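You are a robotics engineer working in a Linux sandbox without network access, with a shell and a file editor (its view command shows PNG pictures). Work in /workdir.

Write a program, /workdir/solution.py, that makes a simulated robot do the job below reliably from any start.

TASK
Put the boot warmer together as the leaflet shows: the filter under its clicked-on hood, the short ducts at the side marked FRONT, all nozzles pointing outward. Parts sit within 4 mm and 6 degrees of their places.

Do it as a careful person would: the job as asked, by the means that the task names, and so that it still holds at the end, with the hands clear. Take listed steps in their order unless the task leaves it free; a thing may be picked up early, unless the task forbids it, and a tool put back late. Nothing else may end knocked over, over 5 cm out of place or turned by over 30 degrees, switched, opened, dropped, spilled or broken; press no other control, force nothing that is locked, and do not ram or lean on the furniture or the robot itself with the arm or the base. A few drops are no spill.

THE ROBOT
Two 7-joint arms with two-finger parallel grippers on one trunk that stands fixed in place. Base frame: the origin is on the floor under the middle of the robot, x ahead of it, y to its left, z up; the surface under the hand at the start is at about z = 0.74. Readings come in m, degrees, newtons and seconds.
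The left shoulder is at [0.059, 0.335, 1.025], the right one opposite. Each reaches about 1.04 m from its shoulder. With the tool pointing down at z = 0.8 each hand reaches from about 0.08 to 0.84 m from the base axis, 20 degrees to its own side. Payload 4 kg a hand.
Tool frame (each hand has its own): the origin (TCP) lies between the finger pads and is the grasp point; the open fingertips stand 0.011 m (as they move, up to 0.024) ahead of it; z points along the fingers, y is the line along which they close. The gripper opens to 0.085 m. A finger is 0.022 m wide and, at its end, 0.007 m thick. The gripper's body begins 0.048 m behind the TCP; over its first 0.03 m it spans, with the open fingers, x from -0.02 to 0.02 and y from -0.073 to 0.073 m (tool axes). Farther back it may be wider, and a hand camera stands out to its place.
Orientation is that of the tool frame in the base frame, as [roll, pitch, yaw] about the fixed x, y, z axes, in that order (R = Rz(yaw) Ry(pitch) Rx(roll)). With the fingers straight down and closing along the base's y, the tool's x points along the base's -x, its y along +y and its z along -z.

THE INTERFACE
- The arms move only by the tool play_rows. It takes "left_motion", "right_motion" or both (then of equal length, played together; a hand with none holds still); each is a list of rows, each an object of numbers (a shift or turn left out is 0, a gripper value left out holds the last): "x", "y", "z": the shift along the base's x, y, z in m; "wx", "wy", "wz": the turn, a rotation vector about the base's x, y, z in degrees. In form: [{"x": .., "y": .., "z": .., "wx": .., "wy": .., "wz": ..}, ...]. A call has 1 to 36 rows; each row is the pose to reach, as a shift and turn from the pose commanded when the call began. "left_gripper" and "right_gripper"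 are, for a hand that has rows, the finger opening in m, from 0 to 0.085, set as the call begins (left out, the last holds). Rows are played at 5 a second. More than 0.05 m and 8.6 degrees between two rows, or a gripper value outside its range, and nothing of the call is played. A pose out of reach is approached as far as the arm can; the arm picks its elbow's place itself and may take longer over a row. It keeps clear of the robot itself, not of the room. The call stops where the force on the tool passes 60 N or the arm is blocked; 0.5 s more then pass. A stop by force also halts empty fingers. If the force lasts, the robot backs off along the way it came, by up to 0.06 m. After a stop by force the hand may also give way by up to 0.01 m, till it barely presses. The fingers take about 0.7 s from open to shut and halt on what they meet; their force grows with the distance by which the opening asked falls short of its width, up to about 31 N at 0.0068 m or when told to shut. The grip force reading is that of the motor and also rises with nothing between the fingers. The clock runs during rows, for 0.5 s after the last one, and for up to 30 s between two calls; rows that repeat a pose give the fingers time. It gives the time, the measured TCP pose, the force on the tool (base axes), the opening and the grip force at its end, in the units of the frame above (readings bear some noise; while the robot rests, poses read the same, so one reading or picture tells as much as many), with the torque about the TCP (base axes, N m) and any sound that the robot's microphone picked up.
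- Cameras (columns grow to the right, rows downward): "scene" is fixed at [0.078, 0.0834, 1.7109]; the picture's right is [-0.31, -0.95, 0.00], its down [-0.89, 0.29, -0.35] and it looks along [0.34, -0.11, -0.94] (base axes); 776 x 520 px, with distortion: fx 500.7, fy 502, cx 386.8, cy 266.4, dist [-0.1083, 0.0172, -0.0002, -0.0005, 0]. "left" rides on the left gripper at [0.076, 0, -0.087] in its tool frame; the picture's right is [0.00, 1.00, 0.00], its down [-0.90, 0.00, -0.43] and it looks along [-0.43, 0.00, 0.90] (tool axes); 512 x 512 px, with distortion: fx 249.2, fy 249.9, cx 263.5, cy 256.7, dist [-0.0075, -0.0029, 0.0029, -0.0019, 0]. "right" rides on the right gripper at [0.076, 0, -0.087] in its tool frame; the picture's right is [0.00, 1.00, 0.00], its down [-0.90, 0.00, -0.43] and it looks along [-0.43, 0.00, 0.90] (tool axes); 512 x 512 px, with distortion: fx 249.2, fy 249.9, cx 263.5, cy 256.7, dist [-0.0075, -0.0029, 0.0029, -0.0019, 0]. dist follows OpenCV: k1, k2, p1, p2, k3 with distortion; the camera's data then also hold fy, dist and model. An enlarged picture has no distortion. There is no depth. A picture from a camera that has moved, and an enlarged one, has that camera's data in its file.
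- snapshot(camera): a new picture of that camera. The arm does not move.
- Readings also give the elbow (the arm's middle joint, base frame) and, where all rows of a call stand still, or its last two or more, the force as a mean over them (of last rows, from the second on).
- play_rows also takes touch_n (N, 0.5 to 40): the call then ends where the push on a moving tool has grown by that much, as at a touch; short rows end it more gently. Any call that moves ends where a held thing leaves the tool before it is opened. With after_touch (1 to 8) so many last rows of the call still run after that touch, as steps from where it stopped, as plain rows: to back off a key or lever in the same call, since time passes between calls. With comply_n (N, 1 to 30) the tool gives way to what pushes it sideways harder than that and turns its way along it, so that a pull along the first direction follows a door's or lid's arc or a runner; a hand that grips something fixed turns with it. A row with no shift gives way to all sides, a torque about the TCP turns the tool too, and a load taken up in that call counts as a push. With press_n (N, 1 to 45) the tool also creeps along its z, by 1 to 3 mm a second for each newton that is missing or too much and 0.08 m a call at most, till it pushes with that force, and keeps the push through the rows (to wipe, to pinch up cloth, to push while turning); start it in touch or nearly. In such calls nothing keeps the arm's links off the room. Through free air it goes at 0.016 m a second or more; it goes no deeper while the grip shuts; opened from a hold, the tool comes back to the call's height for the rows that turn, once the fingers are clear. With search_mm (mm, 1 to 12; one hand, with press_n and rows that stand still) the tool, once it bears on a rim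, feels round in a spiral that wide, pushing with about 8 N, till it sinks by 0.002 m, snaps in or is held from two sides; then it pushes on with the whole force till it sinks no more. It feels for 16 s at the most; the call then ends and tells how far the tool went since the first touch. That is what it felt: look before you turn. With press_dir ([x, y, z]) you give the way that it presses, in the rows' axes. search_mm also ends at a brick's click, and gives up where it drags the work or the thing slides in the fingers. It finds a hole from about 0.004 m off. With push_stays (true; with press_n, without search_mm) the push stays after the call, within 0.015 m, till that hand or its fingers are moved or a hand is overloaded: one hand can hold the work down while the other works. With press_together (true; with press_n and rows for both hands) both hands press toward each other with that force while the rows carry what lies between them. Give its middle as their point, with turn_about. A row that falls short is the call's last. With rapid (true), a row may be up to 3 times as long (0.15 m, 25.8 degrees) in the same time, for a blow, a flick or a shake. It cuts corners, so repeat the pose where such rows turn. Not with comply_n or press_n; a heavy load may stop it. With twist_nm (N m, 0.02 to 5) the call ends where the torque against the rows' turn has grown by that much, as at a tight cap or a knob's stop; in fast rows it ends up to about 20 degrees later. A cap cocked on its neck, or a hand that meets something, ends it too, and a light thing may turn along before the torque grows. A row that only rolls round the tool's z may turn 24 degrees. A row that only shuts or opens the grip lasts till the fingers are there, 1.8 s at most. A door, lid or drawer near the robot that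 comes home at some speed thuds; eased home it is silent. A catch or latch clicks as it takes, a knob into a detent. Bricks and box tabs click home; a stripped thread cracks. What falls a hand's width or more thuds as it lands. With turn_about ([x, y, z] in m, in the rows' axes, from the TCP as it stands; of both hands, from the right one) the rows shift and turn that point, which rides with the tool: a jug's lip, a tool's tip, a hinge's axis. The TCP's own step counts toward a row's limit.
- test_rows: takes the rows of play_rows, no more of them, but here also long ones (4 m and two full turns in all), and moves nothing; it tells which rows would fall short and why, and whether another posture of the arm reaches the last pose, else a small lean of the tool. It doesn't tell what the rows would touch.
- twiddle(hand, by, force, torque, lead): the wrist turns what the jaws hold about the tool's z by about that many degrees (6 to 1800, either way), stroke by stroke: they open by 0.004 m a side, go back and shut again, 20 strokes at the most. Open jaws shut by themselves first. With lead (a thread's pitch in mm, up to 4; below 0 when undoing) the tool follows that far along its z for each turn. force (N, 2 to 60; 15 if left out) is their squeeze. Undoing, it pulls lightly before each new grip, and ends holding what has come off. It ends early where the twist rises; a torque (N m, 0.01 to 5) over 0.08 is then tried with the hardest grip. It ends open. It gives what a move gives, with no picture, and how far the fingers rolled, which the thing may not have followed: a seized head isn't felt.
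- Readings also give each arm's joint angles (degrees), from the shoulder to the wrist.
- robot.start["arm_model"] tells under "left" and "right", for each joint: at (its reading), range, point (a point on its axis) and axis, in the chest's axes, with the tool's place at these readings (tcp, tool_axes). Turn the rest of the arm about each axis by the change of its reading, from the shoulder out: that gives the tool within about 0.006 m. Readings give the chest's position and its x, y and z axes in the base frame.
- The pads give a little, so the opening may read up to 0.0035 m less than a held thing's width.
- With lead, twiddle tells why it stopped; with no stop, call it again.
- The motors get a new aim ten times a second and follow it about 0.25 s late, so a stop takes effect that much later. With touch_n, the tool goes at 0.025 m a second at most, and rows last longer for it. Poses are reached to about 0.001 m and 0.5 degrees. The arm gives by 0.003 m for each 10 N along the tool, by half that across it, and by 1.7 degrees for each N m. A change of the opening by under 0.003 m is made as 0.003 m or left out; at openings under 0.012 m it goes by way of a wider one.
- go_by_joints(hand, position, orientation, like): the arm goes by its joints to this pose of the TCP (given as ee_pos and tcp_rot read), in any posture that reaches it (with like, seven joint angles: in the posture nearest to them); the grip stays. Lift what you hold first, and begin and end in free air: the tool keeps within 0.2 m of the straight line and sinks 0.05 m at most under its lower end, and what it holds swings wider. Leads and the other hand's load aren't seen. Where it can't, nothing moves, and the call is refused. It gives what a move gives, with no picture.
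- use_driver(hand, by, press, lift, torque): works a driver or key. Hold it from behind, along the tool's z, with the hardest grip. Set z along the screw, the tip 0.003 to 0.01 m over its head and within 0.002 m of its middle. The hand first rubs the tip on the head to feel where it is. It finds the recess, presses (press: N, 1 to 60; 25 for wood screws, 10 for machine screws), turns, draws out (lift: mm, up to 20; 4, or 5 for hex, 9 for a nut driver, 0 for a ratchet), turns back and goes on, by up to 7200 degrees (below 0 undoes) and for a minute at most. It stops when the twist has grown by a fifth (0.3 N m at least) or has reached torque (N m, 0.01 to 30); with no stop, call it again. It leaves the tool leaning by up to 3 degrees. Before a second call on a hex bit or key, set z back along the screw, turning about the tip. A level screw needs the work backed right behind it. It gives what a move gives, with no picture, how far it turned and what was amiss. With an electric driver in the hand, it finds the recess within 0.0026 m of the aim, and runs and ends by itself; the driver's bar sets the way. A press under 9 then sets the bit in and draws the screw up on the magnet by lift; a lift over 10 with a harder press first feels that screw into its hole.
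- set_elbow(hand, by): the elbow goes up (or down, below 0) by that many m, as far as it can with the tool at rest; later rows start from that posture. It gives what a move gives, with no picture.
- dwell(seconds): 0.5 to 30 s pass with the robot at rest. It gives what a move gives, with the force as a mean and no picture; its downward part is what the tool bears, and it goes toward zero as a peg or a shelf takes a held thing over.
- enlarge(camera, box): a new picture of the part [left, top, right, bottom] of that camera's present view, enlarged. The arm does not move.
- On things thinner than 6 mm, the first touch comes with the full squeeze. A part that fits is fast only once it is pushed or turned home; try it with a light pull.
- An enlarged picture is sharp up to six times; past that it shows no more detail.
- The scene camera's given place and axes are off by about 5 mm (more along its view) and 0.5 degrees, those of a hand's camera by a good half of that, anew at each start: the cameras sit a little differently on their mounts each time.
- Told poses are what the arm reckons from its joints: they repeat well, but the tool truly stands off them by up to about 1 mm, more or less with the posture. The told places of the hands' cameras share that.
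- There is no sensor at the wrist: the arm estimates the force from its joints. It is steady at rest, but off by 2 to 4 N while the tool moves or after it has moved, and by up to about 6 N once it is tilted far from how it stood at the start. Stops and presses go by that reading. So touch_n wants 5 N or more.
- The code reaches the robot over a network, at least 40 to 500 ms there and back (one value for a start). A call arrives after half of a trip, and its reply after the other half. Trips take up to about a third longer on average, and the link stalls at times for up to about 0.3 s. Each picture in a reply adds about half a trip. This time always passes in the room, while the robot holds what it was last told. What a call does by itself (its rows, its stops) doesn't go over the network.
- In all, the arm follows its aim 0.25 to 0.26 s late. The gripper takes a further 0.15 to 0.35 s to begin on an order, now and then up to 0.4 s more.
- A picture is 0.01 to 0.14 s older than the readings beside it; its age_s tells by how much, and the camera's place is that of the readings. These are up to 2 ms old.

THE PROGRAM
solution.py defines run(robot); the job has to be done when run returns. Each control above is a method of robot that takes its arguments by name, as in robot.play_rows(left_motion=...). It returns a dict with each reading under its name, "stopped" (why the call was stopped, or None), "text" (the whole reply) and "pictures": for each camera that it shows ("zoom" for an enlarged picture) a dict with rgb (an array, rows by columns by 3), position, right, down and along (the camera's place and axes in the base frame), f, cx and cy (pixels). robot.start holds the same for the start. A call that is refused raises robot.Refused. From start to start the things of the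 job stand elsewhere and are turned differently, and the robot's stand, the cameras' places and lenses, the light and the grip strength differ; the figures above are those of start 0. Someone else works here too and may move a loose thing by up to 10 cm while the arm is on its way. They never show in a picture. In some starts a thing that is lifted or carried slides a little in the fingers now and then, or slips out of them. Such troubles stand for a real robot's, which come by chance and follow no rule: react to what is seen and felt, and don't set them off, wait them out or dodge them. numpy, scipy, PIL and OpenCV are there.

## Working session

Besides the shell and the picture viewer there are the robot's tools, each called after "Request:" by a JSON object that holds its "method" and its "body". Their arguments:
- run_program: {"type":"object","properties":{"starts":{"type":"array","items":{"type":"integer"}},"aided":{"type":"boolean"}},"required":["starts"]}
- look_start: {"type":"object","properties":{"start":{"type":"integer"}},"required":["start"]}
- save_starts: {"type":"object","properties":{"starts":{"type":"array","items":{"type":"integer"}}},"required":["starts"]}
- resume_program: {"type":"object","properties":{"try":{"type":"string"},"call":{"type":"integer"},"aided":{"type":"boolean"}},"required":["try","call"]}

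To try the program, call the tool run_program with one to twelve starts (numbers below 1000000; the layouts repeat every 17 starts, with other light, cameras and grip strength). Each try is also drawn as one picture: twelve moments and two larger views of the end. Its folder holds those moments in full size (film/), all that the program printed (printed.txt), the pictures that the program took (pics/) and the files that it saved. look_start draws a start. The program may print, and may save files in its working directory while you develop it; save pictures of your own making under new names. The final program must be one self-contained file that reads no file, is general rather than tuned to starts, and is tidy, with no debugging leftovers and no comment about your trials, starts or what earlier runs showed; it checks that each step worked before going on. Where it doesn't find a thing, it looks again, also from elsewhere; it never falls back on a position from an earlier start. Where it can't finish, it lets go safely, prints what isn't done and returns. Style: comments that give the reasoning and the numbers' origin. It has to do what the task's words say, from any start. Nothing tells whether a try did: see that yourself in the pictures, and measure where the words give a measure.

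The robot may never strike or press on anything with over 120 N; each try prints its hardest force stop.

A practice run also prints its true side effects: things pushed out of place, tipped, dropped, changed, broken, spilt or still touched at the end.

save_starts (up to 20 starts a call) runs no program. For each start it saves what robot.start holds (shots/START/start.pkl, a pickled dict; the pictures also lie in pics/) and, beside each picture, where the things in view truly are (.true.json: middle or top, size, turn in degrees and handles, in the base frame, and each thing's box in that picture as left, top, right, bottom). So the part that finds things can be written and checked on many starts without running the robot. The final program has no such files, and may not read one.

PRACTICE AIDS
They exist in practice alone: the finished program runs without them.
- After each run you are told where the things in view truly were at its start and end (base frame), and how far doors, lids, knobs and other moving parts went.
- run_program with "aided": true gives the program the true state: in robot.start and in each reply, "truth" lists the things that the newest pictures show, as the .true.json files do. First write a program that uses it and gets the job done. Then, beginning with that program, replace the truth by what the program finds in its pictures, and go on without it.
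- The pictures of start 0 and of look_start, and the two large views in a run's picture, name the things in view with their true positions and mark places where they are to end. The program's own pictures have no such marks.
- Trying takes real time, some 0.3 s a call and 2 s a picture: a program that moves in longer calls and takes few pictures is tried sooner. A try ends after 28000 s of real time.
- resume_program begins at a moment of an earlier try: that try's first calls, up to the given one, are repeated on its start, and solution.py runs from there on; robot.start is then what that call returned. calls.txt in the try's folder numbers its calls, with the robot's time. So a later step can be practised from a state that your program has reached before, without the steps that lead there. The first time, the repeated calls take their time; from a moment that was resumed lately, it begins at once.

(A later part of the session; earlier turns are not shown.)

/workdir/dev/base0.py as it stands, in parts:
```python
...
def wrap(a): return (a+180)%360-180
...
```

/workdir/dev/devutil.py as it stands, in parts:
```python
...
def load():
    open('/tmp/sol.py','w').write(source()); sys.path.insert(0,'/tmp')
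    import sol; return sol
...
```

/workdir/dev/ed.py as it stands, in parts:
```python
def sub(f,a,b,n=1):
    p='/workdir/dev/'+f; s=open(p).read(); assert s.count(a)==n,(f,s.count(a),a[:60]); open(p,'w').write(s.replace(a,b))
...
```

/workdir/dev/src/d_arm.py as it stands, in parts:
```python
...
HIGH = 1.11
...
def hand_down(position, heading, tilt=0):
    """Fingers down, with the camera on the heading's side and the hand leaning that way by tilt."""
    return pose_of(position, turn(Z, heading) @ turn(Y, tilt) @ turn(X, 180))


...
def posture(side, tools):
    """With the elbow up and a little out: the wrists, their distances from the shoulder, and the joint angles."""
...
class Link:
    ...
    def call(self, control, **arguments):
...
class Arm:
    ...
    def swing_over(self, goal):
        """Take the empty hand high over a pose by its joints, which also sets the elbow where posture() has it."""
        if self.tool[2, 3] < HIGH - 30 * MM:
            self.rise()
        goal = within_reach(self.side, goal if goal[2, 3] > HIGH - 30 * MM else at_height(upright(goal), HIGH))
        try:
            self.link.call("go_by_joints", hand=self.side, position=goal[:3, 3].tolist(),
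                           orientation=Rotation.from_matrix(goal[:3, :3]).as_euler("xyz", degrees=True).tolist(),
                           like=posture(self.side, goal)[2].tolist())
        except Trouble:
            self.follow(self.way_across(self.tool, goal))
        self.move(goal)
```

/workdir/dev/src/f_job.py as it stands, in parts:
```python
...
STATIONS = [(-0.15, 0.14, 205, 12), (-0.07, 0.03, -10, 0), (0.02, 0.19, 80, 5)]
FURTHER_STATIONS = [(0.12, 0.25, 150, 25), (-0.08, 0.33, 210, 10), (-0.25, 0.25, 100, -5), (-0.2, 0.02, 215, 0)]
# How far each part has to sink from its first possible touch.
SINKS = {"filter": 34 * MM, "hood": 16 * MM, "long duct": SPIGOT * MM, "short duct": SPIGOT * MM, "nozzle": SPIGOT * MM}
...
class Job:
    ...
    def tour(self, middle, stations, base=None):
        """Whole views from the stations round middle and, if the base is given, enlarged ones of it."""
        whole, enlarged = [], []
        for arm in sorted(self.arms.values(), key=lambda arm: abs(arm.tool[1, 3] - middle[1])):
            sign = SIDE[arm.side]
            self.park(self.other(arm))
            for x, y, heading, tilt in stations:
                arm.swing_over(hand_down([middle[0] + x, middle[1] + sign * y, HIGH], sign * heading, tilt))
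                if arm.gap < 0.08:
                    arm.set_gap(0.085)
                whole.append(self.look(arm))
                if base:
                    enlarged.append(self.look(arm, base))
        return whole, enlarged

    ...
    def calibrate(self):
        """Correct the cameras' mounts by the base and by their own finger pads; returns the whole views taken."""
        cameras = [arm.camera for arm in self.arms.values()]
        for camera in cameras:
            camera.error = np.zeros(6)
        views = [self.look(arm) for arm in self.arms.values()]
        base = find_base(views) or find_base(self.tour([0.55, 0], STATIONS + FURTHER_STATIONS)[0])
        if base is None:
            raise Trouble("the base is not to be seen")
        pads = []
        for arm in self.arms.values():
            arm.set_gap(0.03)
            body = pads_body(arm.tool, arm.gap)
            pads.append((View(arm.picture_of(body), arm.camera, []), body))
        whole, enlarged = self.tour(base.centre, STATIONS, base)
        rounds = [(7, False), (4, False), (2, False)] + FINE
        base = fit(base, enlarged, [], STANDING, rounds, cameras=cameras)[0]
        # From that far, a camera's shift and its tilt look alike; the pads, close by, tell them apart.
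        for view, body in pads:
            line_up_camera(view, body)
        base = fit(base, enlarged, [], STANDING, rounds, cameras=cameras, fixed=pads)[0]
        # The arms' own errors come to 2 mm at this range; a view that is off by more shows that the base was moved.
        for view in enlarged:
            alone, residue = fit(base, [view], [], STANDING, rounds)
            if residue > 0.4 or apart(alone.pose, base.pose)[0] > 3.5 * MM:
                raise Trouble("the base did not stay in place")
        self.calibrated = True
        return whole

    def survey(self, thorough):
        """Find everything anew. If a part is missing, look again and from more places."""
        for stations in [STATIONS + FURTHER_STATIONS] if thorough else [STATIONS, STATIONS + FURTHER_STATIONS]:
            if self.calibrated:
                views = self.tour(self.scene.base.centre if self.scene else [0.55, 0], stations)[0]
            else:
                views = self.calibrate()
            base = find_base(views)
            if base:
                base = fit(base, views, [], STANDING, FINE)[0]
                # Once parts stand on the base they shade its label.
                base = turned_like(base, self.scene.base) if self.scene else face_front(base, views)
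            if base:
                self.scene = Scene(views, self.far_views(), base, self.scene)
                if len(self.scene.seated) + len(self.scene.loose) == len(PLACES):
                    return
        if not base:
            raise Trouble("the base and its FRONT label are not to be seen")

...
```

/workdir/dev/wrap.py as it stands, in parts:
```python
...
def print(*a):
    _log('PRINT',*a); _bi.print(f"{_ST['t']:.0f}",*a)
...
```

```bash
cd /workdir/dev && python3 - <<'EOF'
import pickle,numpy as np,glob
n=0;fl=0
for d in sorted(glob.glob('/workdir/runs/01[1-7]_*/rec.pkl')):
    rec=pickle.load(open(d,'rb'))['rec']; now={}
    for i,(name,k,r) in enumerate(rec):
        if name=='go_by_joints':
            n+=1; L=np.round(k['like']).astype(int); f=abs(L[0])+abs(L[2])>180; fl+=f
            if (r is None and not f and '34' not in d) or (f and r is not None): print(d[14:25],i+1,'refused' if r is None else 'ok',np.round(now[k['hand']+'_joint angles']).astype(int).tolist(),'like',L.tolist(),r and np.round(r[k['hand']+'_joint angles']).astype(int).tolist())
        now.update(r or {})
print(n,fl)
EOF
```

```text
011_start17 40 ok [7, 30, -24, 57, 7, 94, -108] like [-140, 12, -75, 120, -33, 90, -49] [-133, 14, -68, 118, -31, 91, -48]
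011_start17 194 ok [-102, 16, -45, 110, -37, 87, -53] like [176, 11, -107, 127, -27, 98, -40] [168, 0, -100, 124, -24, 106, -24]
011_start17 222 ok [168, 0, -100, 125, -24, 105, -24] like [-150, 11, -105, 122, -39, 79, 118] [-139, 11, -90, 120, -37, 81, 120]
011_start17 308 ok [-54, 26, -33, 90, -36, 79, 109] like [168, 11, -114, 128, -27, 98, -40] [166, 5, -107, 126, -24, 103, -30]
011_start17 337 ok [166, 5, -107, 126, -24, 103, -30] like [-144, 11, -96, 125, -42, 79, -57] [-133, 9, -80, 123, -42, 83, -53]
011_start19 75 ok [-72, 26, -28, 93, -34, 94, -54] like [-140, 12, -77, 121, -34, 90, -49] [-134, 14, -70, 119, -32, 90, -49]
011_start19 150 ok [27, 43, -22, 33, 15, 106, 133] like [-145, 11, -97, 125, -42, 80, -57] [-134, 8, -80, 123, -41, 84, -52]
011_start22 264 ok [18, 53, -64, 23, 52, 114, 94] like [-166, 12, -129, 126, -42, 73, 113] [-156, 13, -115, 124, -40, 75, 115]
011_start22 360 ok [-46, 41, -21, 66, -39, 91, -72] like [-135, 11, -105, 126, -49, 67, -65] [-127, 8, -90, 125, -49, 72, -60]
011_start22 392 ok [15, 48, -16, 23, 7, 109, -104] like [-135, 11, -105, 126, -49, 67, -65] [-127, 8, -90, 124, -49, 72, -60]
011_start22 421 ok [16, 48, -15, 22, 6, 110, -104] like [-135, 11, -105, 126, -49, 67, -65] [-128, 8, -91, 124, -49, 72, -61]
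011_start22 474 ok [38, 36, -22, 45, 13, 100, 92] like [-135, 11, -105, 126, -49, 67, -65] [-128, 8, -91, 124, -49, 72, -60]
011_start22 527 ok [38, 37, -22, 45, 13, 100, 92] like [-135, 11, -105, 126, -49, 67, -65] [-126, 8, -90, 124, -49, 72, -61]
011_start22 580 ok [38, 37, -22, 45, 13, 100, 92] like [-135, 11, -105, 126, -49, 67, -65] [-126, 8, -90, 124, -49, 72, -61]
011_start22 633 ok [39, 36, -20, 45, 12, 100, 92] like [-135, 11, -105, 126, -49, 67, -65] [-128, 8, -91, 125, -49, 72, -60]
011_start26 150 ok [-51, 42, -22, 63, -38, 95, -70] like [-126, 11, -92, 124, -48, 69, -64] [-116, 11, -79, 122, -47, 72, -61]
012_start18 40 ok [-62, 20, -36, 74, 12, 89, 28] like [-159, 11, -92, 124, -33, 91, -47] [-149, 14, -83, 122, -30, 91, -48]
012_start18 460 ok [33, 35, -31, 50, 17, 98, -57] like [-80, 10, -118, 98, 9, 86, -72] [-75, 10, -110, 97, 9, 86, -68]
012_start20 196 ok [31, 46, 12, 25, -9, 109, -32] like [-119, 12, -72, 119, -41, 80, -57] [-114, 14, -65, 117, -40, 80, -57]
012_start20 556 ok [-44, 14, -56, 86, 18, 79, 137] like [-101, 11, -132, 101, 12, 90, -132] [-98, 10, -124, 100, 13, 89, -127]
012_start20 579 ok [-34, 14, -54, 85, 20, 80, 129] like [-77, 10, -118, 99, 12, 90, -142] [-75, 9, -111, 98, 12, 89, -137]
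012_start20 600 ok [-35, 14, -55, 86, 19, 80, 130] like [-77, 10, -118, 99, 12, 90, -142] [-74, 9, -110, 97, 12, 89, -136]
012_start20 623 ok [-44, 14, -57, 86, 18, 79, 136] like [-101, 11, -132, 101, 12, 90, -132] [-98, 11, -124, 100, 13, 89, -128]
012_start20 644 ok [-44, 14, -56, 86, 18, 78, 137] like [-101, 11, -132, 101, 12, 90, -132] [-98, 11, -124, 100, 13, 89, -128]
012_start20 667 ok [-33, 14, -54, 85, 19, 80, 129] like [-77, 10, -118, 99, 12, 90, -142] [-75, 9, -110, 97, 11, 89, -136]
012_start20 688 ok [-34, 14, -53, 86, 19, 80, 130] like [-77, 10, -118, 99, 12, 90, -142] [-75, 9, -110, 98, 12, 89, -137]
012_start20 711 ok [-44, 14, -56, 86, 19, 79, 136] like [-101, 11, -132, 101, 12, 90, -132] [-98, 11, -124, 100, 13, 89, -128]
012_start21 41 ok [13, 36, -20, 46, 7, 98, -109] like [-148, 11, -91, 124, -38, 85, -53] [-137, 10, -76, 122, -36, 88, -50]
012_start21 529 ok [30, 25, 18, 64, -7, 93, -9] like [-102, 10, -125, 100, 9, 86, 2] [-95, 10, -115, 98, 9, 86, 6]
012_start21 648 ok [-55, 14, -56, 86, 17, 78, 148] like [-125, 13, -142, 103, 12, 89, -118] [-119, 13, -132, 102, 14, 89, -115]
012_start21 712 ok [-54, 14, -56, 86, 17, 78, 147] like [-125, 13, -142, 103, 12, 89, -118] [-119, 13, -132, 102, 14, 89, -115]
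012_start21 776 ok [-54, 14, -56, 86, 17, 78, 147] like [-125, 13, -142, 103, 12, 89, -118] [-119, 13, -132, 102, 14, 89, -114]
012_start21 797 ok [-54, 14, -56, 86, 17, 78, 147] like [-125, 13, -142, 103, 12, 89, -118] [-119, 13, -132, 102, 14, 89, -115]
012_start21 864 ok [-54, 14, -57, 86, 17, 78, 147] like [-125, 13, -142, 103, 12, 89, -118] [-119, 13, -132, 102, 14, 89, -115]
012_start21 885 ok [-54, 14, -56, 86, 17, 78, 147] like [-125, 13, -142, 103, 12, 89, -118] [-119, 13, -133, 102, 14, 89, -115]
012_start21 952 ok [-54, 14, -56, 86, 18, 78, 147] like [-125, 13, -142, 103, 12, 89, -118] [-119, 13, -133, 102, 14, 89, -115]
012_start23 27 ok [-61, 19, -33, 74, 10, 89, 29] like [-91, 11, -127, 101, 19, 80, 116] [-84, 11, -117, 100, 20, 79, 119]
012_start23 49 ok [36, 20, -36, 74, 11, 89, -76] like [-88, 10, -125, 101, 19, 80, 116] [-83, 10, -115, 100, 20, 79, 119]
012_start23 78 ok [38, 20, -34, 74, 11, 90, -76] like [-88, 10, -124, 101, 19, 80, 116] [-83, 10, -115, 100, 19, 79, 120]
012_start23 144 ok [-28, 9, -83, 93, 10, 86, -37] like [-86, 10, -122, 100, 20, 80, 116] [-84, 9, -115, 99, 18, 78, 122]
012_start23 174 ok [-26, 10, -79, 92, 10, 86, -35] like [-88, 10, -125, 101, 19, 80, 116] [-83, 11, -116, 100, 20, 79, 119]
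012_start23 262 ok [34, 38, -20, 43, 12, 101, -91] like [-88, 10, -125, 101, 19, 80, 116] [-84, 10, -116, 100, 19, 79, 120]
012_start23 292 ok [36, 37, -18, 44, 11, 100, -92] like [-88, 10, -125, 101, 19, 80, 116] [-84, 10, -116, 100, 20, 79, 120]
012_start23 379 ok [35, 38, -19, 42, 12, 101, 87] like [-86, 10, -122, 100, 19, 80, 116] [-84, 9, -115, 99, 18, 78, 121]
012_start23 395 ok [-70, 13, -70, 90, 17, 77, 150] like [-139, 16, -153, 106, 12, 90, -114] [-133, 16, -143, 105, 14, 90, -112]
012_start23 544 ok [-15, 26, -16, 61, 7, 93, 111] like [-88, 11, -125, 101, 19, 80, 116] [-84, 10, -116, 100, 19, 79, 120]
012_start23 596 ok [-15, 27, -15, 61, 6, 93, 110] like [-88, 10, -125, 101, 19, 80, 116] [-84, 11, -116, 100, 20, 79, 119]
012_start23 748 ok [13, 51, -73, 37, 53, 112, 134] like [-110, 11, -127, 100, 8, 87, -49] [-105, 10, -118, 99, 9, 86, -45]
012_start23 776 ok [-130, -25, -126, 71, -20, 93, 4] like [-150, 11, -92, 124, -37, 86, -52] [-139, 10, -77, 122, -36, 89, -49]
012_start23 820 ok [-62, 20, -35, 74, 11, 89, 29] like [-89, 11, -125, 101, 19, 80, 116] [-84, 11, -116, 100, 20, 79, 119]
012_start24 41 ok [-61, 20, -34, 74, 11, 89, 29] like [-153, 11, -102, 126, -40, 82, -55] [-142, 8, -84, 124, -40, 86, -50]
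012_start24 151 ok [-64, 31, -28, 82, -32, 92, 117] like [-154, 12, -124, 125, -44, 68, 109] [-144, 12, -110, 124, -42, 70, 111]
012_start24 320 ok [14, 42, -5, 34, 4, 105, -7] like [-128, 12, -75, 120, -39, 83, -55] [-121, 14, -68, 118, -37, 83, -55]
012_start25 28 ok [-60, 19, -32, 74, 10, 89, 29] like [-89, 10, -123, 101, 19, 79, 118] [-85, 9, -115, 99, 19, 78, 123]
012_start25 73 ok [-42, 36, -24, 76, -38, 92, -65] like [-171, 11, -112, 128, -37, 87, -51] [-164, 9, -99, 126, -35, 90, -47]
012_start25 76 ok [-4, 46, -80, 55, 47, 107, 120] like [-80, 9, -101, 96, 9, 86, 19] [-74, 9, -92, 94, 9, 86, 22]
012_start25 144 ok [-38, 41, -22, 67, -37, 96, -68] like [-120, 13, -65, 117, -37, 85, -54] [-115, 14, -59, 116, -36, 86, -53]
012_start25 334 ok [11, 19, -14, 72, 4, 89, -31] like [-144, 11, -89, 123, -39, 84, -54] [-134, 11, -76, 121, -37, 86, -52]
012_start25 378 ok [-62, 20, -36, 74, 12, 90, 28] like [-87, 10, -121, 100, 19, 79, 118] [-84, 9, -114, 99, 18, 78, 123]
012_start28 40 ok [13, 46, -15, 26, 6, 108, -101] like [-114, 12, -67, 114, -37, 80, 118] [-110, 15, -64, 112, -34, 80, 117]
012_start28 152 ok [17, 51, -54, 24, 43, 113, 100] like [-134, 15, -52, 112, -31, 93, -48] [-135, 19, -56, 110, -29, 92, -51]
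012_start28 436 ok [5, 46, -56, 37, 39, 108, 100] like [141, 15, -143, 134, -38, 89, -51] [138, 12, -138, 132, -34, 94, -45]
012_start28 465 ok [138, 12, -138, 133, -34, 94, -44] like [153, 12, -122, 129, -32, 94, -45] [151, 7, -115, 128, -29, 99, -37]
012_start31 41 ok [13, 44, -18, 30, 8, 105, -104] like [-118, 13, -68, 118, -40, 81, -56] [-114, 15, -64, 116, -38, 81, -57]
012_start31 70 ok [14, 44, -17, 30, 7, 105, -104] like [-118, 13, -68, 118, -40, 81, -56] [-114, 15, -63, 116, -38, 81, -56]
012_start31 99 ok [14, 45, -16, 29, 6, 106, -104] like [-118, 13, -68, 118, -40, 81, -56] [-115, 15, -64, 116, -38, 81, -57]
012_start31 134 ok [-114, 15, -64, 116, -38, 81, -56] like [119, 24, -164, 136, -36, 95, 125] [121, 23, -156, 135, -31, 97, 128]
013_start17 40 ok [8, 31, -24, 56, 7, 94, -108] like [-140, 12, -76, 120, -33, 90, -49] [-137, 18, -76, 118, -29, 87, -54]
013_start21 41 ok [14, 36, -20, 46, 7, 98, -109] like [-148, 11, -91, 124, -38, 85, -53] [-137, 11, -77, 122, -36, 88, -50]
013_start21 154 ok [-54, 14, -57, 86, 17, 78, 147] like [-125, 13, -142, 103, 12, 89, -118] [-119, 13, -132, 102, 14, 89, -115]
013_start21 221 ok [-54, 14, -56, 86, 17, 78, 147] like [-125, 13, -142, 103, 12, 89, -118] [-119, 13, -133, 102, 14, 89, -115]
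013_start21 242 ok [-54, 14, -56, 86, 17, 78, 147] like [-125, 13, -142, 103, 12, 89, -118] [-119, 13, -133, 102, 14, 89, -115]
013_start21 309 ok [-54, 14, -56, 86, 17, 78, 148] like [-125, 13, -142, 103, 12, 89, -118] [-119, 13, -132, 102, 14, 89, -115]
013_start21 330 ok [-54, 14, -56, 86, 17, 78, 147] like [-125, 13, -142, 103, 12, 89, -118] [-120, 13, -133, 102, 14, 89, -114]
013_start21 397 ok [-54, 14, -56, 86, 17, 78, 147] like [-125, 13, -142, 103, 12, 89, -118] [-119, 13, -132, 102, 14, 89, -115]
013_start21 418 ok [-54, 14, -57, 86, 17, 78, 147] like [-125, 13, -142, 103, 12, 89, -118] [-120, 13, -133, 102, 14, 89, -115]
013_start22 80 ok [-60, 19, -32, 74, 10, 89, 29] like [-136, 12, -69, 114, -28, 93, 131] [-131, 14, -65, 112, -26, 93, 130]
013_start22 109 ok [-1, 48, -13, 22, 5, 111, -87] like [-136, 12, -69, 114, -28, 93, 131] [-132, 15, -65, 112, -26, 92, 130]
013_start22 142 ok [-132, 15, -65, 112, -26, 93, 130] like [-123, 11, -91, 119, -38, 80, 118] [-115, 12, -82, 117, -35, 80, 119]
013_start25 28 ok [-61, 20, -33, 74, 11, 89, 29] like [-89, 10, -123, 101, 19, 79, 118] [-84, 10, -115, 100, 19, 78, 122]
013_start25 64 ok [-8, 28, -71, 77, 26, 93, 22] like [-86, 10, -121, 100, 19, 79, 118] [-84, 9, -114, 99, 19, 78, 122]
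013_start25 84 ok [-61, 20, -33, 74, 10, 89, 29] like [-136, 16, -50, 107, -16, 104, 144] [-132, 17, -46, 105, -16, 104, 144]
013_start25 154 ok [-77, 20, -40, 100, -33, 86, 120] like [-172, 11, -113, 128, -37, 87, -51] [-164, 9, -99, 126, -35, 91, -46]
013_start25 166 ok [-72, 8, -89, 94, 8, 86, 23] like [-87, 10, -121, 100, 19, 79, 118] [-84, 9, -113, 99, 18, 78, 123]
013_start25 239 ok [-50, 15, -69, 88, 14, 87, 112] like [-86, 10, -121, 100, 19, 79, 118] [-85, 9, -114, 99, 18, 78, 124]
013_start25 329 ok [-38, 40, -20, 66, -38, 96, -68] like [-121, 13, -65, 118, -37, 85, -54] [-116, 14, -59, 116, -36, 86, -53]
013_start25 453 ok [3, 25, -42, 70, 16, 92, 90] like [-87, 10, -121, 100, 19, 79, 118] [-85, 9, -114, 99, 18, 78, 123]
013_start25 497 ok [-61, 20, -34, 74, 11, 89, 29] like [-86, 10, -121, 100, 19, 79, 118] [-84, 9, -114, 99, 18, 78, 123]
013_start25 512 ok [-66, 13, -65, 89, 17, 77, 151] like [-139, 15, -151, 106, 12, 90, -113] [-132, 16, -141, 105, 14, 89, -110]
013_start25 570 ok [-30, 25, -47, 70, 18, 92, 51] like [-87, 10, -121, 100, 19, 79, 118] [-85, 9, -114, 99, 19, 78, 123]
013_start25 699 ok [-60, 20, -32, 74, 10, 89, 29] like [-87, 10, -121, 100, 19, 79, 118] [-85, 9, -114, 99, 18, 78, 123]
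013_start25 728 ok [-60, 19, -32, 74, 10, 89, 29] like [-86, 10, -121, 100, 19, 79, 118] [-85, 9, -114, 99, 18, 78, 124]
013_start25 768 ok [-60, 19, -33, 74, 11, 89, 29] like [-86, 10, -121, 100, 19, 79, 118] [-84, 8, -113, 99, 18, 78, 123]
013_start25 783 ok [-68, 13, -67, 89, 17, 77, 150] like [-139, 15, -151, 106, 12, 90, -113] [-133, 16, -141, 105, 14, 89, -110]
013_start25 820 ok [-61, 20, -33, 74, 10, 89, 29] like [-87, 10, -121, 100, 19, 79, 118] [-84, 9, -114, 99, 18, 78, 123]
013_start25 835 ok [-68, 13, -67, 89, 17, 77, 150] like [-139, 15, -151, 106, 12, 90, -113] [-133, 16, -141, 105, 14, 89, -110]
013_start25 872 ok [-61, 20, -34, 74, 11, 89, 29] like [-87, 10, -121, 100, 19, 79, 118] [-84, 9, -113, 99, 18, 78, 123]
013_start25 887 ok [-67, 13, -65, 89, 16, 77, 151] like [-139, 15, -151, 106, 12, 90, -113] [-133, 16, -141, 105, 14, 89, -110]
013_start25 924 ok [-60, 20, -32, 74, 10, 89, 29] like [-87, 10, -121, 100, 19, 79, 118] [-85, 9, -114, 99, 18, 78, 123]
013_start25 939 ok [-67, 13, -66, 89, 17, 77, 150] like [-139, 15, -151, 106, 12, 90, -113] [-132, 16, -141, 105, 14, 89, -110]
013_start25 976 ok [-61, 20, -34, 74, 11, 89, 29] like [-87, 10, -121, 100, 19, 79, 118] [-84, 9, -114, 99, 18, 78, 123]
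013_start25 991 ok [-67, 14, -66, 88, 17, 78, 151] like [-139, 15, -151, 106, 12, 90, -113] [-133, 16, -141, 105, 14, 89, -110]
013_start25 1028 ok [-61, 20, -33, 74, 11, 89, 29] like [-86, 10, -121, 100, 19, 79, 118] [-85, 9, -114, 99, 18, 78, 123]
013_start25 1043 ok [-68, 13, -67, 89, 18, 77, 150] like [-139, 15, -151, 106, 12, 90, -113] [-133, 16, -142, 105, 14, 89, -110]
013_start25 1080 ok [-60, 19, -32, 74, 10, 89, 29] like [-86, 10, -121, 100, 19, 79, 118] [-85, 9, -114, 99, 18, 78, 123]
013_start25 1095 ok [-67, 13, -65, 89, 17, 77, 151] like [-139, 15, -151, 106, 12, 90, -113] [-133, 16, -141, 105, 14, 89, -110]
014_start17 45 ok [-61, 20, -34, 74, 11, 90, 29] like [-140, 12, -76, 120, -33, 90, -49] [-137, 17, -76, 118, -30, 88, -52]
014_start25 30 ok [-60, 20, -32, 74, 10, 89, 30] like [-89, 10, -123, 101, 19, 79, 118] [-84, 10, -115, 100, 19, 78, 122]
015_start17 45 ok [-60, 20, -32, 74, 10, 90, 29] like [-140, 12, -76, 120, -33, 90, -49] [-134, 14, -69, 118, -31, 90, -48]
015_start17 124 ok [-60, 20, -32, 74, 11, 90, 29] like [-129, 12, -72, 120, -29, 95, -44] [-123, 14, -66, 117, -27, 95, -44]
015_start17 259 ok [15, 36, -37, 49, 21, 99, 41] like [-148, 11, -81, 122, -32, 92, -47] [-141, 13, -73, 119, -30, 92, -47]
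015_start17 307 ok [-60, 20, -33, 74, 11, 90, 29] like [-158, 11, -91, 124, -32, 92, -47] [-150, 15, -83, 122, -30, 91, -49]
015_start17 363 ok [-59, 30, -26, 87, -39, 88, -62] like [177, 11, -106, 127, -27, 98, -40] [161, 1, -108, 124, -24, 105, -25]
015_start17 394 ok [4, 26, -46, 68, 19, 92, 37] like [-145, 14, -60, 116, -30, 94, -46] [-139, 15, -54, 114, -29, 94, -45]
015_start17 614 ok [-113, 20, -39, 106, -27, 99, -43] like [-128, 11, -95, 120, -37, 80, 119] [-119, 20, -91, 118, -30, 75, 111]
015_start21 335 ok [-40, 35, -23, 78, -32, 102, -55] like [-17, 24, -164, 136, 54, 87, -117] [-15, 24, -158, 136, 58, 86, -115]
015_start21 436 ok [-64, 33, -23, 80, -35, 97, -58] like [-159, 12, -123, 125, -42, 72, 112] [-149, 12, -109, 123, -40, 74, 115]
015_start21 622 ok [34, 24, 23, 65, -9, 93, -8] like [-102, 10, -125, 100, 9, 86, 2] [-96, 10, -116, 98, 9, 86, 6]
015_start22 206 ok [-61, 20, -33, 74, 11, 90, 29] like [-41, 23, -163, 135, 61, 69, -103] [-38, 24, -156, 135, 64, 67, -101]
015_start22 266 ok [31, 52, -54, 23, 44, 113, 69] like [-126, 13, -67, 118, -36, 87, -52] [-122, 14, -62, 116, -34, 87, -51]
015_start22 488 ok [16, -32, 63, 126, -23, 69, 97] like [-138, 11, -105, 126, -49, 69, -64] [-130, 8, -91, 124, -48, 74, -60]
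015_start22 565 ok [18, 52, -62, 23, 50, 114, 94] like [-145, 11, -88, 123, -37, 86, -52] [-135, 12, -75, 121, -36, 87, -50]
015_start22 723 ok [-60, 19, -32, 74, 10, 89, 29] like [-157, 11, -98, 120, -33, 88, 126] [-147, 10, -85, 118, -31, 89, 128]
015_start22 1023 ok [29, 34, -26, 51, 14, 98, -109] like [-163, 13, -130, 126, -43, 71, 111] [-154, 13, -117, 125, -41, 72, 113]
015_start25 30 ok [-61, 20, -33, 74, 11, 90, 29] like [-89, 10, -123, 101, 19, 79, 118] [-85, 10, -115, 99, 19, 78, 122]
015_start25 71 ok [-4, 22, -60, 78, 19, 90, -40] like [-86, 10, -121, 100, 19, 79, 118] [-85, 9, -114, 99, 18, 78, 123]
015_start25 165 ok [-45, 40, -20, 51, -11, 112, -31] like [-80, 10, -119, 98, 9, 86, -70] [-74, 9, -109, 97, 9, 86, -66]
015_start25 193 ok [-76, 20, -39, 100, -33, 86, 120] like [-172, 11, -112, 128, -37, 87, -51] [-164, 9, -99, 126, -35, 90, -46]
015_start25 253 ok [30, 40, -13, 38, 8, 103, 36] like [-86, 10, -121, 100, 19, 79, 118] [-84, 9, -114, 99, 18, 78, 123]
015_start25 350 ok [-23, 14, -69, 88, 13, 87, -136] like [-87, 10, -121, 100, 19, 79, 118] [-85, 9, -114, 99, 19, 78, 122]
015_start25 499 ok [-22, 30, -52, 66, 23, 94, 84] like [-86, 10, -121, 100, 19, 79, 118] [-86, 9, -115, 99, 18, 78, 123]
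015_start25 549 ok [-18, 39, -73, 62, 38, 101, 82] like [-86, 10, -121, 100, 19, 79, 118] [-85, 9, -114, 99, 18, 78, 123]
015_start25 636 ok [14, 50, -64, 32, 48, 112, 129] like [-111, 13, -141, 103, 8, 87, -25] [-104, 14, -132, 102, 10, 87, -23]
015_start25 687 ok [-60, 20, -32, 74, 10, 89, 29] like [-87, 10, -121, 100, 19, 79, 118] [-84, 9, -114, 99, 19, 78, 123]
015_start25 730 ok [-25, 26, -32, 91, -37, 79, 110] like [-174, 11, -113, 128, -36, 88, -50] [-165, 10, -99, 126, -34, 91, -46]
015_start25 765 ok [7, 41, -68, 55, 39, 103, -64] like [-86, 10, -121, 100, 19, 79, 118] [-86, 9, -115, 99, 18, 78, 123]
016_start27 45 ok [-61, 20, -34, 74, 11, 89, 29] like [-145, 12, -77, 121, -32, 92, -47] [-138, 14, -70, 119, -30, 92, -47]
016_start27 88 ok [-62, 20, -35, 74, 11, 90, 28] like [-91, 15, -148, 106, 20, 85, 96] [-84, 15, -139, 105, 22, 85, 97]
016_start27 303 ok [-62, 20, -35, 74, 11, 90, 28] like [-80, 12, -139, 104, 20, 85, 94] [-73, 13, -130, 103, 22, 84, 95]
016_start27 317 ok [-64, 20, -38, 74, 12, 90, 27] like [159, 11, -115, 128, -31, 94, -44] [156, 6, -108, 126, -28, 100, -35]
016_start27 366 ok [-47, 38, -25, 59, -12, 112, -34] like [-72, 10, -114, 98, 9, 86, 108] [-66, 10, -105, 97, 10, 86, 110]
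016_start27 433 ok [-22, 19, -32, 80, 1, 60, -157] like [-90, 9, -106, 97, 17, 79, 132] [-82, 10, -96, 96, 17, 78, 134]
016_start27 436 ok [-82, 10, -96, 96, 18, 78, 134] like [-113, 17, -155, 107, 10, 92, -143] [-110, 17, -149, 107, 12, 92, -140]
016_start27 456 ok [-19, 19, -31, 79, 2, 60, -160] like [-86, 9, -105, 97, 17, 79, 129] [-79, 10, -96, 96, 17, 78, 131]
016_start27 459 ok [-77, 10, -94, 96, 17, 78, 131] like [-107, 16, -153, 106, 10, 92, -147] [-104, 16, -146, 106, 12, 92, -143]
016_start27 533 ok [-76, 20, -36, 103, -29, 98, -46] like [-149, 11, -86, 123, -34, 90, -49] [-141, 12, -76, 121, -32, 90, -48]
016_start29 30 ok [-60, 19, -33, 74, 11, 89, 29] like [-89, 10, -120, 100, 19, 79, 121] [-86, 9, -112, 99, 18, 77, 126]
016_start29 106 ok [-60, 19, -32, 74, 10, 89, 29] like [-163, 11, -111, 127, -40, 83, -55] [-154, 9, -97, 125, -39, 86, -51]
016_start30 45 ok [-61, 20, -33, 74, 11, 90, 29] like [-149, 11, -87, 123, -35, 89, -50] [-140, 12, -76, 121, -33, 90, -49]
016_start30 101 ok [-61, 20, -34, 74, 11, 89, 29] like [-149, 11, -87, 123, -35, 89, -50] [-139, 12, -75, 121, -33, 90, -49]
016_start30 211 ok [18, 49, -59, 32, 44, 110, 51] like [-167, 11, -103, 126, -34, 90, -48] [-157, 6, -85, 124, -33, 95, -41]
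016_start30 268 ok [-60, 19, -32, 74, 10, 89, 29] like [-168, 11, -104, 126, -34, 90, -48] [-158, 6, -86, 124, -33, 95, -41]
016_start32 57 ok [-21, 20, -30, 78, -1, 61, -155] like [-87, 9, -101, 96, 16, 78, 134] [-79, 10, -91, 95, 17, 78, 136]
016_start32 60 ok [-78, 10, -90, 95, 17, 78, 136] like [-116, 17, -155, 107, 10, 92, -140] [-112, 17, -147, 106, 12, 92, -136]
016_start32 83 ok [-69, 10, -89, 95, 19, 79, 128] like [-102, 15, -149, 105, 10, 92, -148] [-99, 15, -142, 105, 12, 91, -144]
016_start32 257 ok [30, 33, -1, 49, 0, 98, -39] like [-143, 11, -84, 122, -36, 87, -51] [-134, 13, -74, 120, -34, 87, -51]
016_start32 286 ok [5, 30, -24, 58, 12, 95, -61] like [-75, 12, -140, 104, 20, 86, 89] [-69, 14, -131, 103, 22, 85, 90]
016_start32 312 ok [-62, 20, -34, 74, 11, 89, 29] like [-143, 11, -84, 122, -36, 87, -51] [-134, 13, -74, 120, -34, 88, -51]
017_start33 139 ok [-63, 32, -28, 83, -36, 91, -62] like [-168, 14, -139, 128, -45, 68, 108] [-158, 14, -126, 127, -42, 69, 109]
017_start34 43 ok [-60, 20, -32, 74, 11, 89, 29] like [-140, 12, -75, 120, -33, 90, -49] [-134, 14, -69, 118, -31, 90, -48]
017_start34 138 ok [-40, 34, -24, 78, -38, 90, -65] like [-158, 11, -92, 124, -32, 92, -47] [-149, 16, -84, 122, -29, 90, -50]
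017_start34 230 ok [4, 26, -47, 69, 19, 92, 37] like [-144, 14, -60, 116, -30, 94, -46] [-139, 15, -54, 114, -29, 94, -45]
017_start34 318 ok [-54, 26, -32, 91, -37, 79, 109] like [169, 11, -114, 128, -27, 98, -40] [166, 6, -107, 126, -24, 103, -30]
017_start35 45 ok [-62, 20, -35, 74, 11, 90, 29] like [-159, 11, -93, 124, -33, 91, -47] [-150, 16, -85, 122, -30, 90, -50]
017_start35 145 ok [24, 32, -17, 53, 9, 96, -36] like [-156, 11, -89, 123, -32, 92, -47] [-147, 15, -81, 121, -30, 91, -49]
017_start35 274 ok [-41, 34, -24, 79, -38, 90, -65] like [-80, 10, -118, 98, 9, 86, -71] [-77, 9, -111, 97, 9, 86, -67]
017_start35 329 ok [20, 22, -26, 69, 9, 91, -43] like [-122, 11, -89, 123, -41, 80, -57] [-114, 11, -77, 122, -40, 82, -54]
017_start36 154 ok [28, 44, -16, 30, 12, 106, -46] like [-145, 11, -97, 125, -42, 80, -57] [-134, 9, -80, 123, -41, 84, -53]
017_start37 186 ok [24, 48, -22, 22, 17, 111, -39] like [-119, 12, -72, 119, -41, 80, -57] [-115, 14, -66, 117, -39, 80, -57]
017_start37 344 ok [13, 52, -66, 25, 52, 114, 148] like [-160, 11, -102, 126, -37, 87, -52] [-150, 7, -84, 124, -36, 92, -45]
017_start38 136 ok [-75, 22, -34, 101, -36, 89, -55] like [161, 14, -140, 133, -39, 87, -52] [157, 12, -136, 132, -35, 92, -46]
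017_start38 198 ok [-64, 34, -23, 80, -35, 97, -59] like [-160, 12, -123, 125, -42, 73, 112] [-151, 12, -111, 124, -40, 74, 114]
017_start38 328 ok [23, 50, -44, 23, 36, 112, -34] like [-102, 10, -125, 100, 9, 86, 2] [-96, 11, -116, 99, 10, 86, 5]
017_start39 293 ok [-73, 19, -40, 106, -45, 72, -66] like [-135, 11, -105, 126, -50, 67, -65] [-127, 8, -91, 124, -49, 72, -61]
017_start39 356 ok [-69, -4, 10, 129, -42, 93, -44] like [-178, 11, -100, 125, -35, 89, -49] [-166, 11, -84, 123, -33, 91, -47]
017_start40 28 ok [-61, 20, -34, 75, 11, 89, 29] like [-90, 11, -125, 101, 19, 80, 117] [-84, 11, -116, 100, 20, 79, 120]
017_start40 45 ok [-61, 20, -33, 74, 10, 89, 29] like [-88, 10, -124, 101, 19, 80, 116] [-84, 10, -116, 100, 20, 79, 120]
017_start40 60 ok [-72, 13, -71, 90, 18, 77, 150] like [-140, 16, -153, 106, 12, 90, -114] [-134, 16, -144, 106, 14, 90, -111]
017_start40 370 ok [3, 21, -25, 72, 8, 90, -23] like [-109, 10, -126, 100, 9, 86, -49] [-103, 10, -116, 98, 9, 86, -46]
017_start40 398 ok [-123, -32, -129, 59, -25, 98, -10] like [-88, 10, -124, 101, 19, 80, 116] [-84, 10, -116, 100, 20, 79, 120]
017_start41 74 ok [-66, 24, -30, 96, -38, 88, -58] like [-154, 11, -102, 126, -40, 82, -55] [-144, 7, -85, 124, -40, 88, -49]
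017_start41 138 ok [-63, 32, -24, 82, -36, 94, -59] like [-152, 12, -123, 125, -44, 68, 109] [-143, 12, -110, 123, -42, 70, 111]
017_start41 294 ok [-32, 49, -20, 46, -33, 101, 104] like [-174, 12, -119, 129, -40, 84, -54] [-166, 10, -106, 127, -37, 87, -50]
017_start42 26 ok [-60, 19, -32, 74, 10, 89, 29] like [-87, 10, -121, 100, 19, 79, 118] [-85, 9, -114, 99, 18, 78, 124]
017_start42 72 ok [-77, 20, -40, 100, -33, 86, 120] like [-171, 11, -112, 128, -37, 87, -51] [-162, 8, -96, 126, -35, 91, -46]
017_start42 324 ok [5, 20, -23, 72, 8, 90, -34] like [-144, 11, -90, 123, -39, 84, -54] [-134, 11, -76, 122, -38, 86, -52]
017_start42 365 ok [-62, 20, -35, 74, 12, 89, 28] like [-86, 10, -121, 100, 19, 79, 118] [-85, 8, -114, 99, 18, 78, 124]
2607 210
```

```bash
cd /workdir/dev && python3 - <<'EOF'
import pickle,numpy as np
rec=pickle.load(open('/workdir/runs/017_start33/rec.pkl','rb'))['rec']
for n in range(217,237):
    name,k,r=rec[n-1]
    T=[(t['name'][:5],t['centre'],t['yaw'],t['tilt']) for t in r.get('truth') or [] if t['name'] in('short air duct','boot warmer base') and np.linalg.norm(np.array(t['centre'][:2])-[.53,.15])<.06]
    print(n,name[:4],{a:b for a,b in k.items() if 'motion' not in a and a!='box'},np.round(np.array(r['right_ee_pos'])*1e3,1).tolist() if 'right_ee_pos' in r else '',r.get('right_contact_force'),(r['stopped'] or '')[:30],T)
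print(rec[231][2]['text'][-700:])
EOF
grep CAL ../runs/017_start33/log.txt; grep "  held\|refit base" ../runs/017_start33/log.txt | sed 's/.*\(held\|refit base\).*vs truth/\1/' | paste - -
```

```text
217 enla {'camera': 'right'}  None  [('boot ', [0.557, 0.121, 0.768], -85.0, 0), ('short', [0.51, 0.181, 0.856], 95.0, 0)]
218 enla {'camera': 'right'}  None  [('boot ', [0.557, 0.121, 0.768], -85.0, 0), ('short', [0.51, 0.181, 0.856], 95.0, 0)]
219 enla {'camera': 'left'}  None  [('boot ', [0.557, 0.121, 0.768], -85.0, 0), ('short', [0.51, 0.181, 0.856], 95.0, 0)]
220 play {} [507.1, 181.6, 883.0] [-0.8, 0.0, 0.0]  [('boot ', [0.557, 0.121, 0.768], -85.0, 0), ('short', [0.511, 0.181, 0.856], 95.0, 0)]
221 play {} [506.6, 182.1, 883.0] [-0.9, 1.6, 0.9]  [('boot ', [0.557, 0.121, 0.768], -85.0, 0), ('short', [0.51, 0.182, 0.856], 95.0, 1)]
222 play {} [506.6, 182.1, 882.6] [-0.4, 1.9, -0.8]  [('boot ', [0.557, 0.121, 0.768], -85.0, 0), ('short', [0.51, 0.182, 0.856], 95.0, 0)]
223 play {'touch_n': 8} [506.7, 182.0, 853.5] [-0.4, 0.5, 0.2] stopped in row 13 (right hand) [('boot ', [0.557, 0.121, 0.768], -85.0, 0), ('short', [0.51, 0.182, 0.827], 95.0, 0)]
224 play {} [507.4, 182.1, 883.6] [-0.5, 0.4, -0.7]  [('boot ', [0.557, 0.121, 0.768], -85.0, 0), ('short', [0.511, 0.182, 0.857], 95.0, 0)]
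225 enla {'camera': 'right'}  None  [('boot ', [0.557, 0.121, 0.768], -85.0, 0), ('short', [0.511, 0.182, 0.857], 95.0, 0)]
226 enla {'camera': 'right'}  None  [('boot ', [0.557, 0.121, 0.768], -85.0, 0), ('short', [0.511, 0.182, 0.857], 95.0, 0)]
227 enla {'camera': 'left'}  None  [('boot ', [0.557, 0.121, 0.768], -85.0, 0), ('short', [0.511, 0.182, 0.857], 95.0, 0)]
228 play {} [506.9, 182.1, 882.8] [-0.2, 1.1, 0.4]  [('boot ', [0.557, 0.121, 0.768], -85.0, 0), ('short', [0.511, 0.182, 0.856], 95.0, 1)]
229 play {} [507.8, 182.9, 882.5] [0.2, 1.8, 0.1]  [('boot ', [0.557, 0.121, 0.768], -85.0, 0), ('short', [0.511, 0.183, 0.856], 95.0, 0)]
230 play {} [507.8, 182.0, 882.7] [-0.5, 0.3, -1.0]  [('boot ', [0.557, 0.121, 0.768], -85.0, 0), ('short', [0.512, 0.182, 0.856], 94.0, 0)]
231 play {'touch_n': 8} [506.6, 182.2, 853.6] [-0.1, 0.6, 0.1] stopped in row 13 (right hand) [('boot ', [0.557, 0.121, 0.768], -85.0, 0), ('short', [0.51, 0.182, 0.827], 95.0, 0)]
232 play {'press_n': 10, 'press_dir': [0, 0, -1], 'search_mm': 3} [503.4, 180.0, 839.7] [1.1, 3.6, 5.8]  [('boot ', [0.556, 0.121, 0.768], -84.0, 0), ('short', [0.507, 0.18, 0.813], 97.0, 1)]
233 play {'right_gripper': 0.044899999999999995} [503.5, 180.0, 839.6] [-1.2, 1.6, -0.4]  [('boot ', [0.556, 0.121, 0.768], -84.0, 0), ('short', [0.508, 0.18, 0.813], 97.0, 0)]
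234 play {} [486.5, 176.8, 902.0] [-0.2, 1.5, 0.8]  [('boot ', [0.556, 0.121, 0.768], -84.0, 0), ('short', [0.508, 0.18, 0.813], 97.0, 0)]
235 enla {'camera': 'right'}  None  [('boot ', [0.556, 0.121, 0.768], -84.0, 0), ('short', [0.508, 0.18, 0.813], 97.0, 0)]
236 enla {'camera': 'left'}  None  [('boot ', [0.556, 0.121, 0.768], -84.0, 0), ('short', [0.508, 0.18, 0.813], 97.0, 0)]
left_finger_force: 0.0
left_joint angles: [-93.5, 22.2, -32.3, 100.3, -34.2, 92.6, -51.8]
left_elbow: [0.0439, 0.4849, 1.416]
right_ee_pos: [0.5034, 0.18, 0.8397]
right_tcp_rot: [-179.7, 11.2, -172.7]
right_contact_force: [1.1, 3.6, 5.8]
right_mean force: [-0.62, -0.1, 6.99]
right_ft_torque: [-0.03, -0.12, -0.53]
right_finger_gap: 0.0329
right_finger_force: 40.6
right_joint angles: [38.8, 59.7, -35.4, 57.3, 42.7, 66.8, 113.7]
right_elbow: [0.3459, -0.1089, 1.2401]
right joints allow a turn about the tool's z of: [330.0, -70.0]
the right tool went since the first touch: [-0.0035, -0.002, 0.0001]
chest position: [0.0, 0.0, 1.0249]
chest axes: [[1.0, 0.0, 0.0], [0.0, 1.0, 0.0], [0.0, 0.0, 1.0]]
[  77.1 c40 p18] CAL [[0.34, 0.1, -0.79, 0.08, 0.31, -0.18], [-0.48, -0.51, -1.34, -0.05, -0.03, 0.21]] [0.77, 0.84]
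refit base [0.5, 0.8, 1.9] yaw -0.1 lean 0.0/0	held [-0.3, 0.3, -0.3] yaw -0.2 lean 0.6/1
refit base [0.5, 0.8, 1.9] yaw -0.1 lean 0.0/0	held [0.0, -0.2, 0.4] yaw -0.4 lean 0.4/0
refit base [0.8, 0.5, 1.9] yaw -0.2 lean 0.0/0	held [-0.1, 0.2, 0.4] yaw -0.5 lean 0.2/0
refit base [0.7, 0.9, 1.9] yaw -0.2 lean 0.0/0	held [0.4, 0.0, 0.4] yaw -0.1 lean 0.1/0
refit base [0.6, 0.3, 1.9] yaw -0.0 lean 0.0/0	held [0.7, 0.1, 0.5] yaw 0.1 lean 0.7/1
refit base [-0.0, 0.9, 1.9] yaw -0.2 lean 0.0/0	held [-0.7, 0.5, 0.2] yaw -0.2 lean 0.4/0
refit base [0.0, 1.0, 1.9] yaw -0.2 lean 0.0/0	held [-1.3, -0.1, 0.8] yaw -0.1 lean 0.2/0
refit base [0.5, -0.4, 2.0] yaw -0.1 lean 0.0/0	held [-0.5, 0.0, 0.3] yaw -0.1 lean 0.3/0
refit base [0.2, 0.1, 2.0] yaw -0.1 lean 0.0/0	held [-0.1, -0.3, -0.3] yaw 0.3 lean 0.1/0
refit base [0.4, -0.1, 2.0] yaw 0.0 lean 0.0/0	held [0.3, -0.0, -0.9] yaw 0.1 lean 0.7/0
refit base [0.5, 0.2, 2.0] yaw -0.0 lean 0.0/0	held [0.5, 0.2, 2.0] yaw 0.1 lean 2.2/0
```

```bash
cd /workdir/dev && python3 - <<'EOF'
from ed import *
sub('src/d_arm.py','''        try:
            self.link.call("go_by_joints", hand=self.side, position=goal[:3, 3].tolist(),
                           orientation=Rotation.from_matrix(goal[:3, :3]).as_euler("xyz", degrees=True).tolist(),
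                           like=posture(self.side, goal)[2].tolist())
''','''        joints = posture(self.side, goal)[2]
        if abs(joints[0]) + abs(joints[2]) > 180:
            # An elbow behind the shoulder is reached by leaning back, not by winding the shoulder up to its stops.
            joints[:3] = wrap(joints[0] + 180), -joints[1], wrap(joints[2] + 180)
        try:
            self.link.call("go_by_joints", hand=self.side, position=goal[:3, 3].tolist(), like=joints.tolist(),
                           orientation=Rotation.from_matrix(goal[:3, :3]).as_euler("xyz", degrees=True).tolist())
''')
sub('src/f_job.py','''# How far each part has to sink''','''# While the base has not been seen, the stations are laid round the middle of what both arms reach.
MID_REACH = (0.55, 0)
# How far each part has to sink''')
sub('src/f_job.py','self.tour([0.55, 0], STATIONS','self.tour(MID_REACH, STATIONS')
sub('src/f_job.py','if self.scene else [0.55, 0]','if self.scene else MID_REACH')
sub('src/f_job.py','''                arm.swing_over(hand_down([middle[0] + x, middle[1] + sign * y, HIGH], sign * heading, tilt))
''','''                # A view from short of the station serves as well.
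                with contextlib.suppress(Trouble):
                    arm.swing_over(hand_down([middle[0] + x, middle[1] + sign * y, HIGH], sign * heading, tilt))
''')
EOF
awk 'length>120{print FILENAME":"FNR": "$0}' src/*.py; cat build.py
```

```text
src/c_scene.py:322:     starts = [shifted(base.pose, view.pose[:3, :2] @ shift) for shift in itertools.product((0, 4 * MM, -4 * MM), repeat=2)]
src/c_scene.py:339:     return max(ways, key=lambda way: agreement(way, [view], others)[0] + 0.03 * (way is part) + 0.07 * (lean_of(way) < 1))
src/c_scene.py:386:         self.table = ndimage.binary_closing(largest_patch(ndimage.binary_opening(~suspect[0], iterations=2)), iterations=2)
src/d_arm.py:216:             return max(abs(rolls).max() - 168, joints[:, 5].max() - MOST_BEND, 15 - joints[:, 5].min(), 0) + len(way) / 20
src/d_arm.py:228:             heights = np.maximum(heights, [pose[2, 3] + LEEWAY - GRID.headroom(self.moving(pose), skyline) for pose in poses])
src/e_plan.py:12:                    "hood": [(Z, 21, [(-22, 10.5), (22, 10.5)]), (X, 25, [(-22, 10.5), (22, 10.5)]), (Y, 71, [(0, 10.5)])],
src/e_plan.py:110:         taking = np.array([grip.cost for grip in grips]) + (0 if held else efforts(side, [part.pose], grips, MOST_LEAN)[0])
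src/e_plan.py:191:                 for around in range(60, 136, 15) for radius in (0.36, 0.44, 0.52) for flip, tilt in ((0, 55), (180, -50))),
src/f_job.py:33:         return View(arm.picture_of(*bodies), arm.camera, [hand_body(each.tool, each.gap) for each in self.arms.values()])
src/f_job.py:128:         if self.alarms < 2 and (self.scene.misses_a_part(view, arm.load()) or self.scene.stray_area(view, arm.load()) > 600):
import sys
from devutil import source
s=source()
if 'final' not in sys.argv: s+=open('/workdir/dev/wrap.py').read()
for a in sys.argv[1:]:
    if a[0]=='{': s=s.replace('_CHAOS=None','_CHAOS='+a)
open('/workdir/solution.py','w').write(s); compile(s,'s','exec'); print(len(s.splitlines()),'lines')
```

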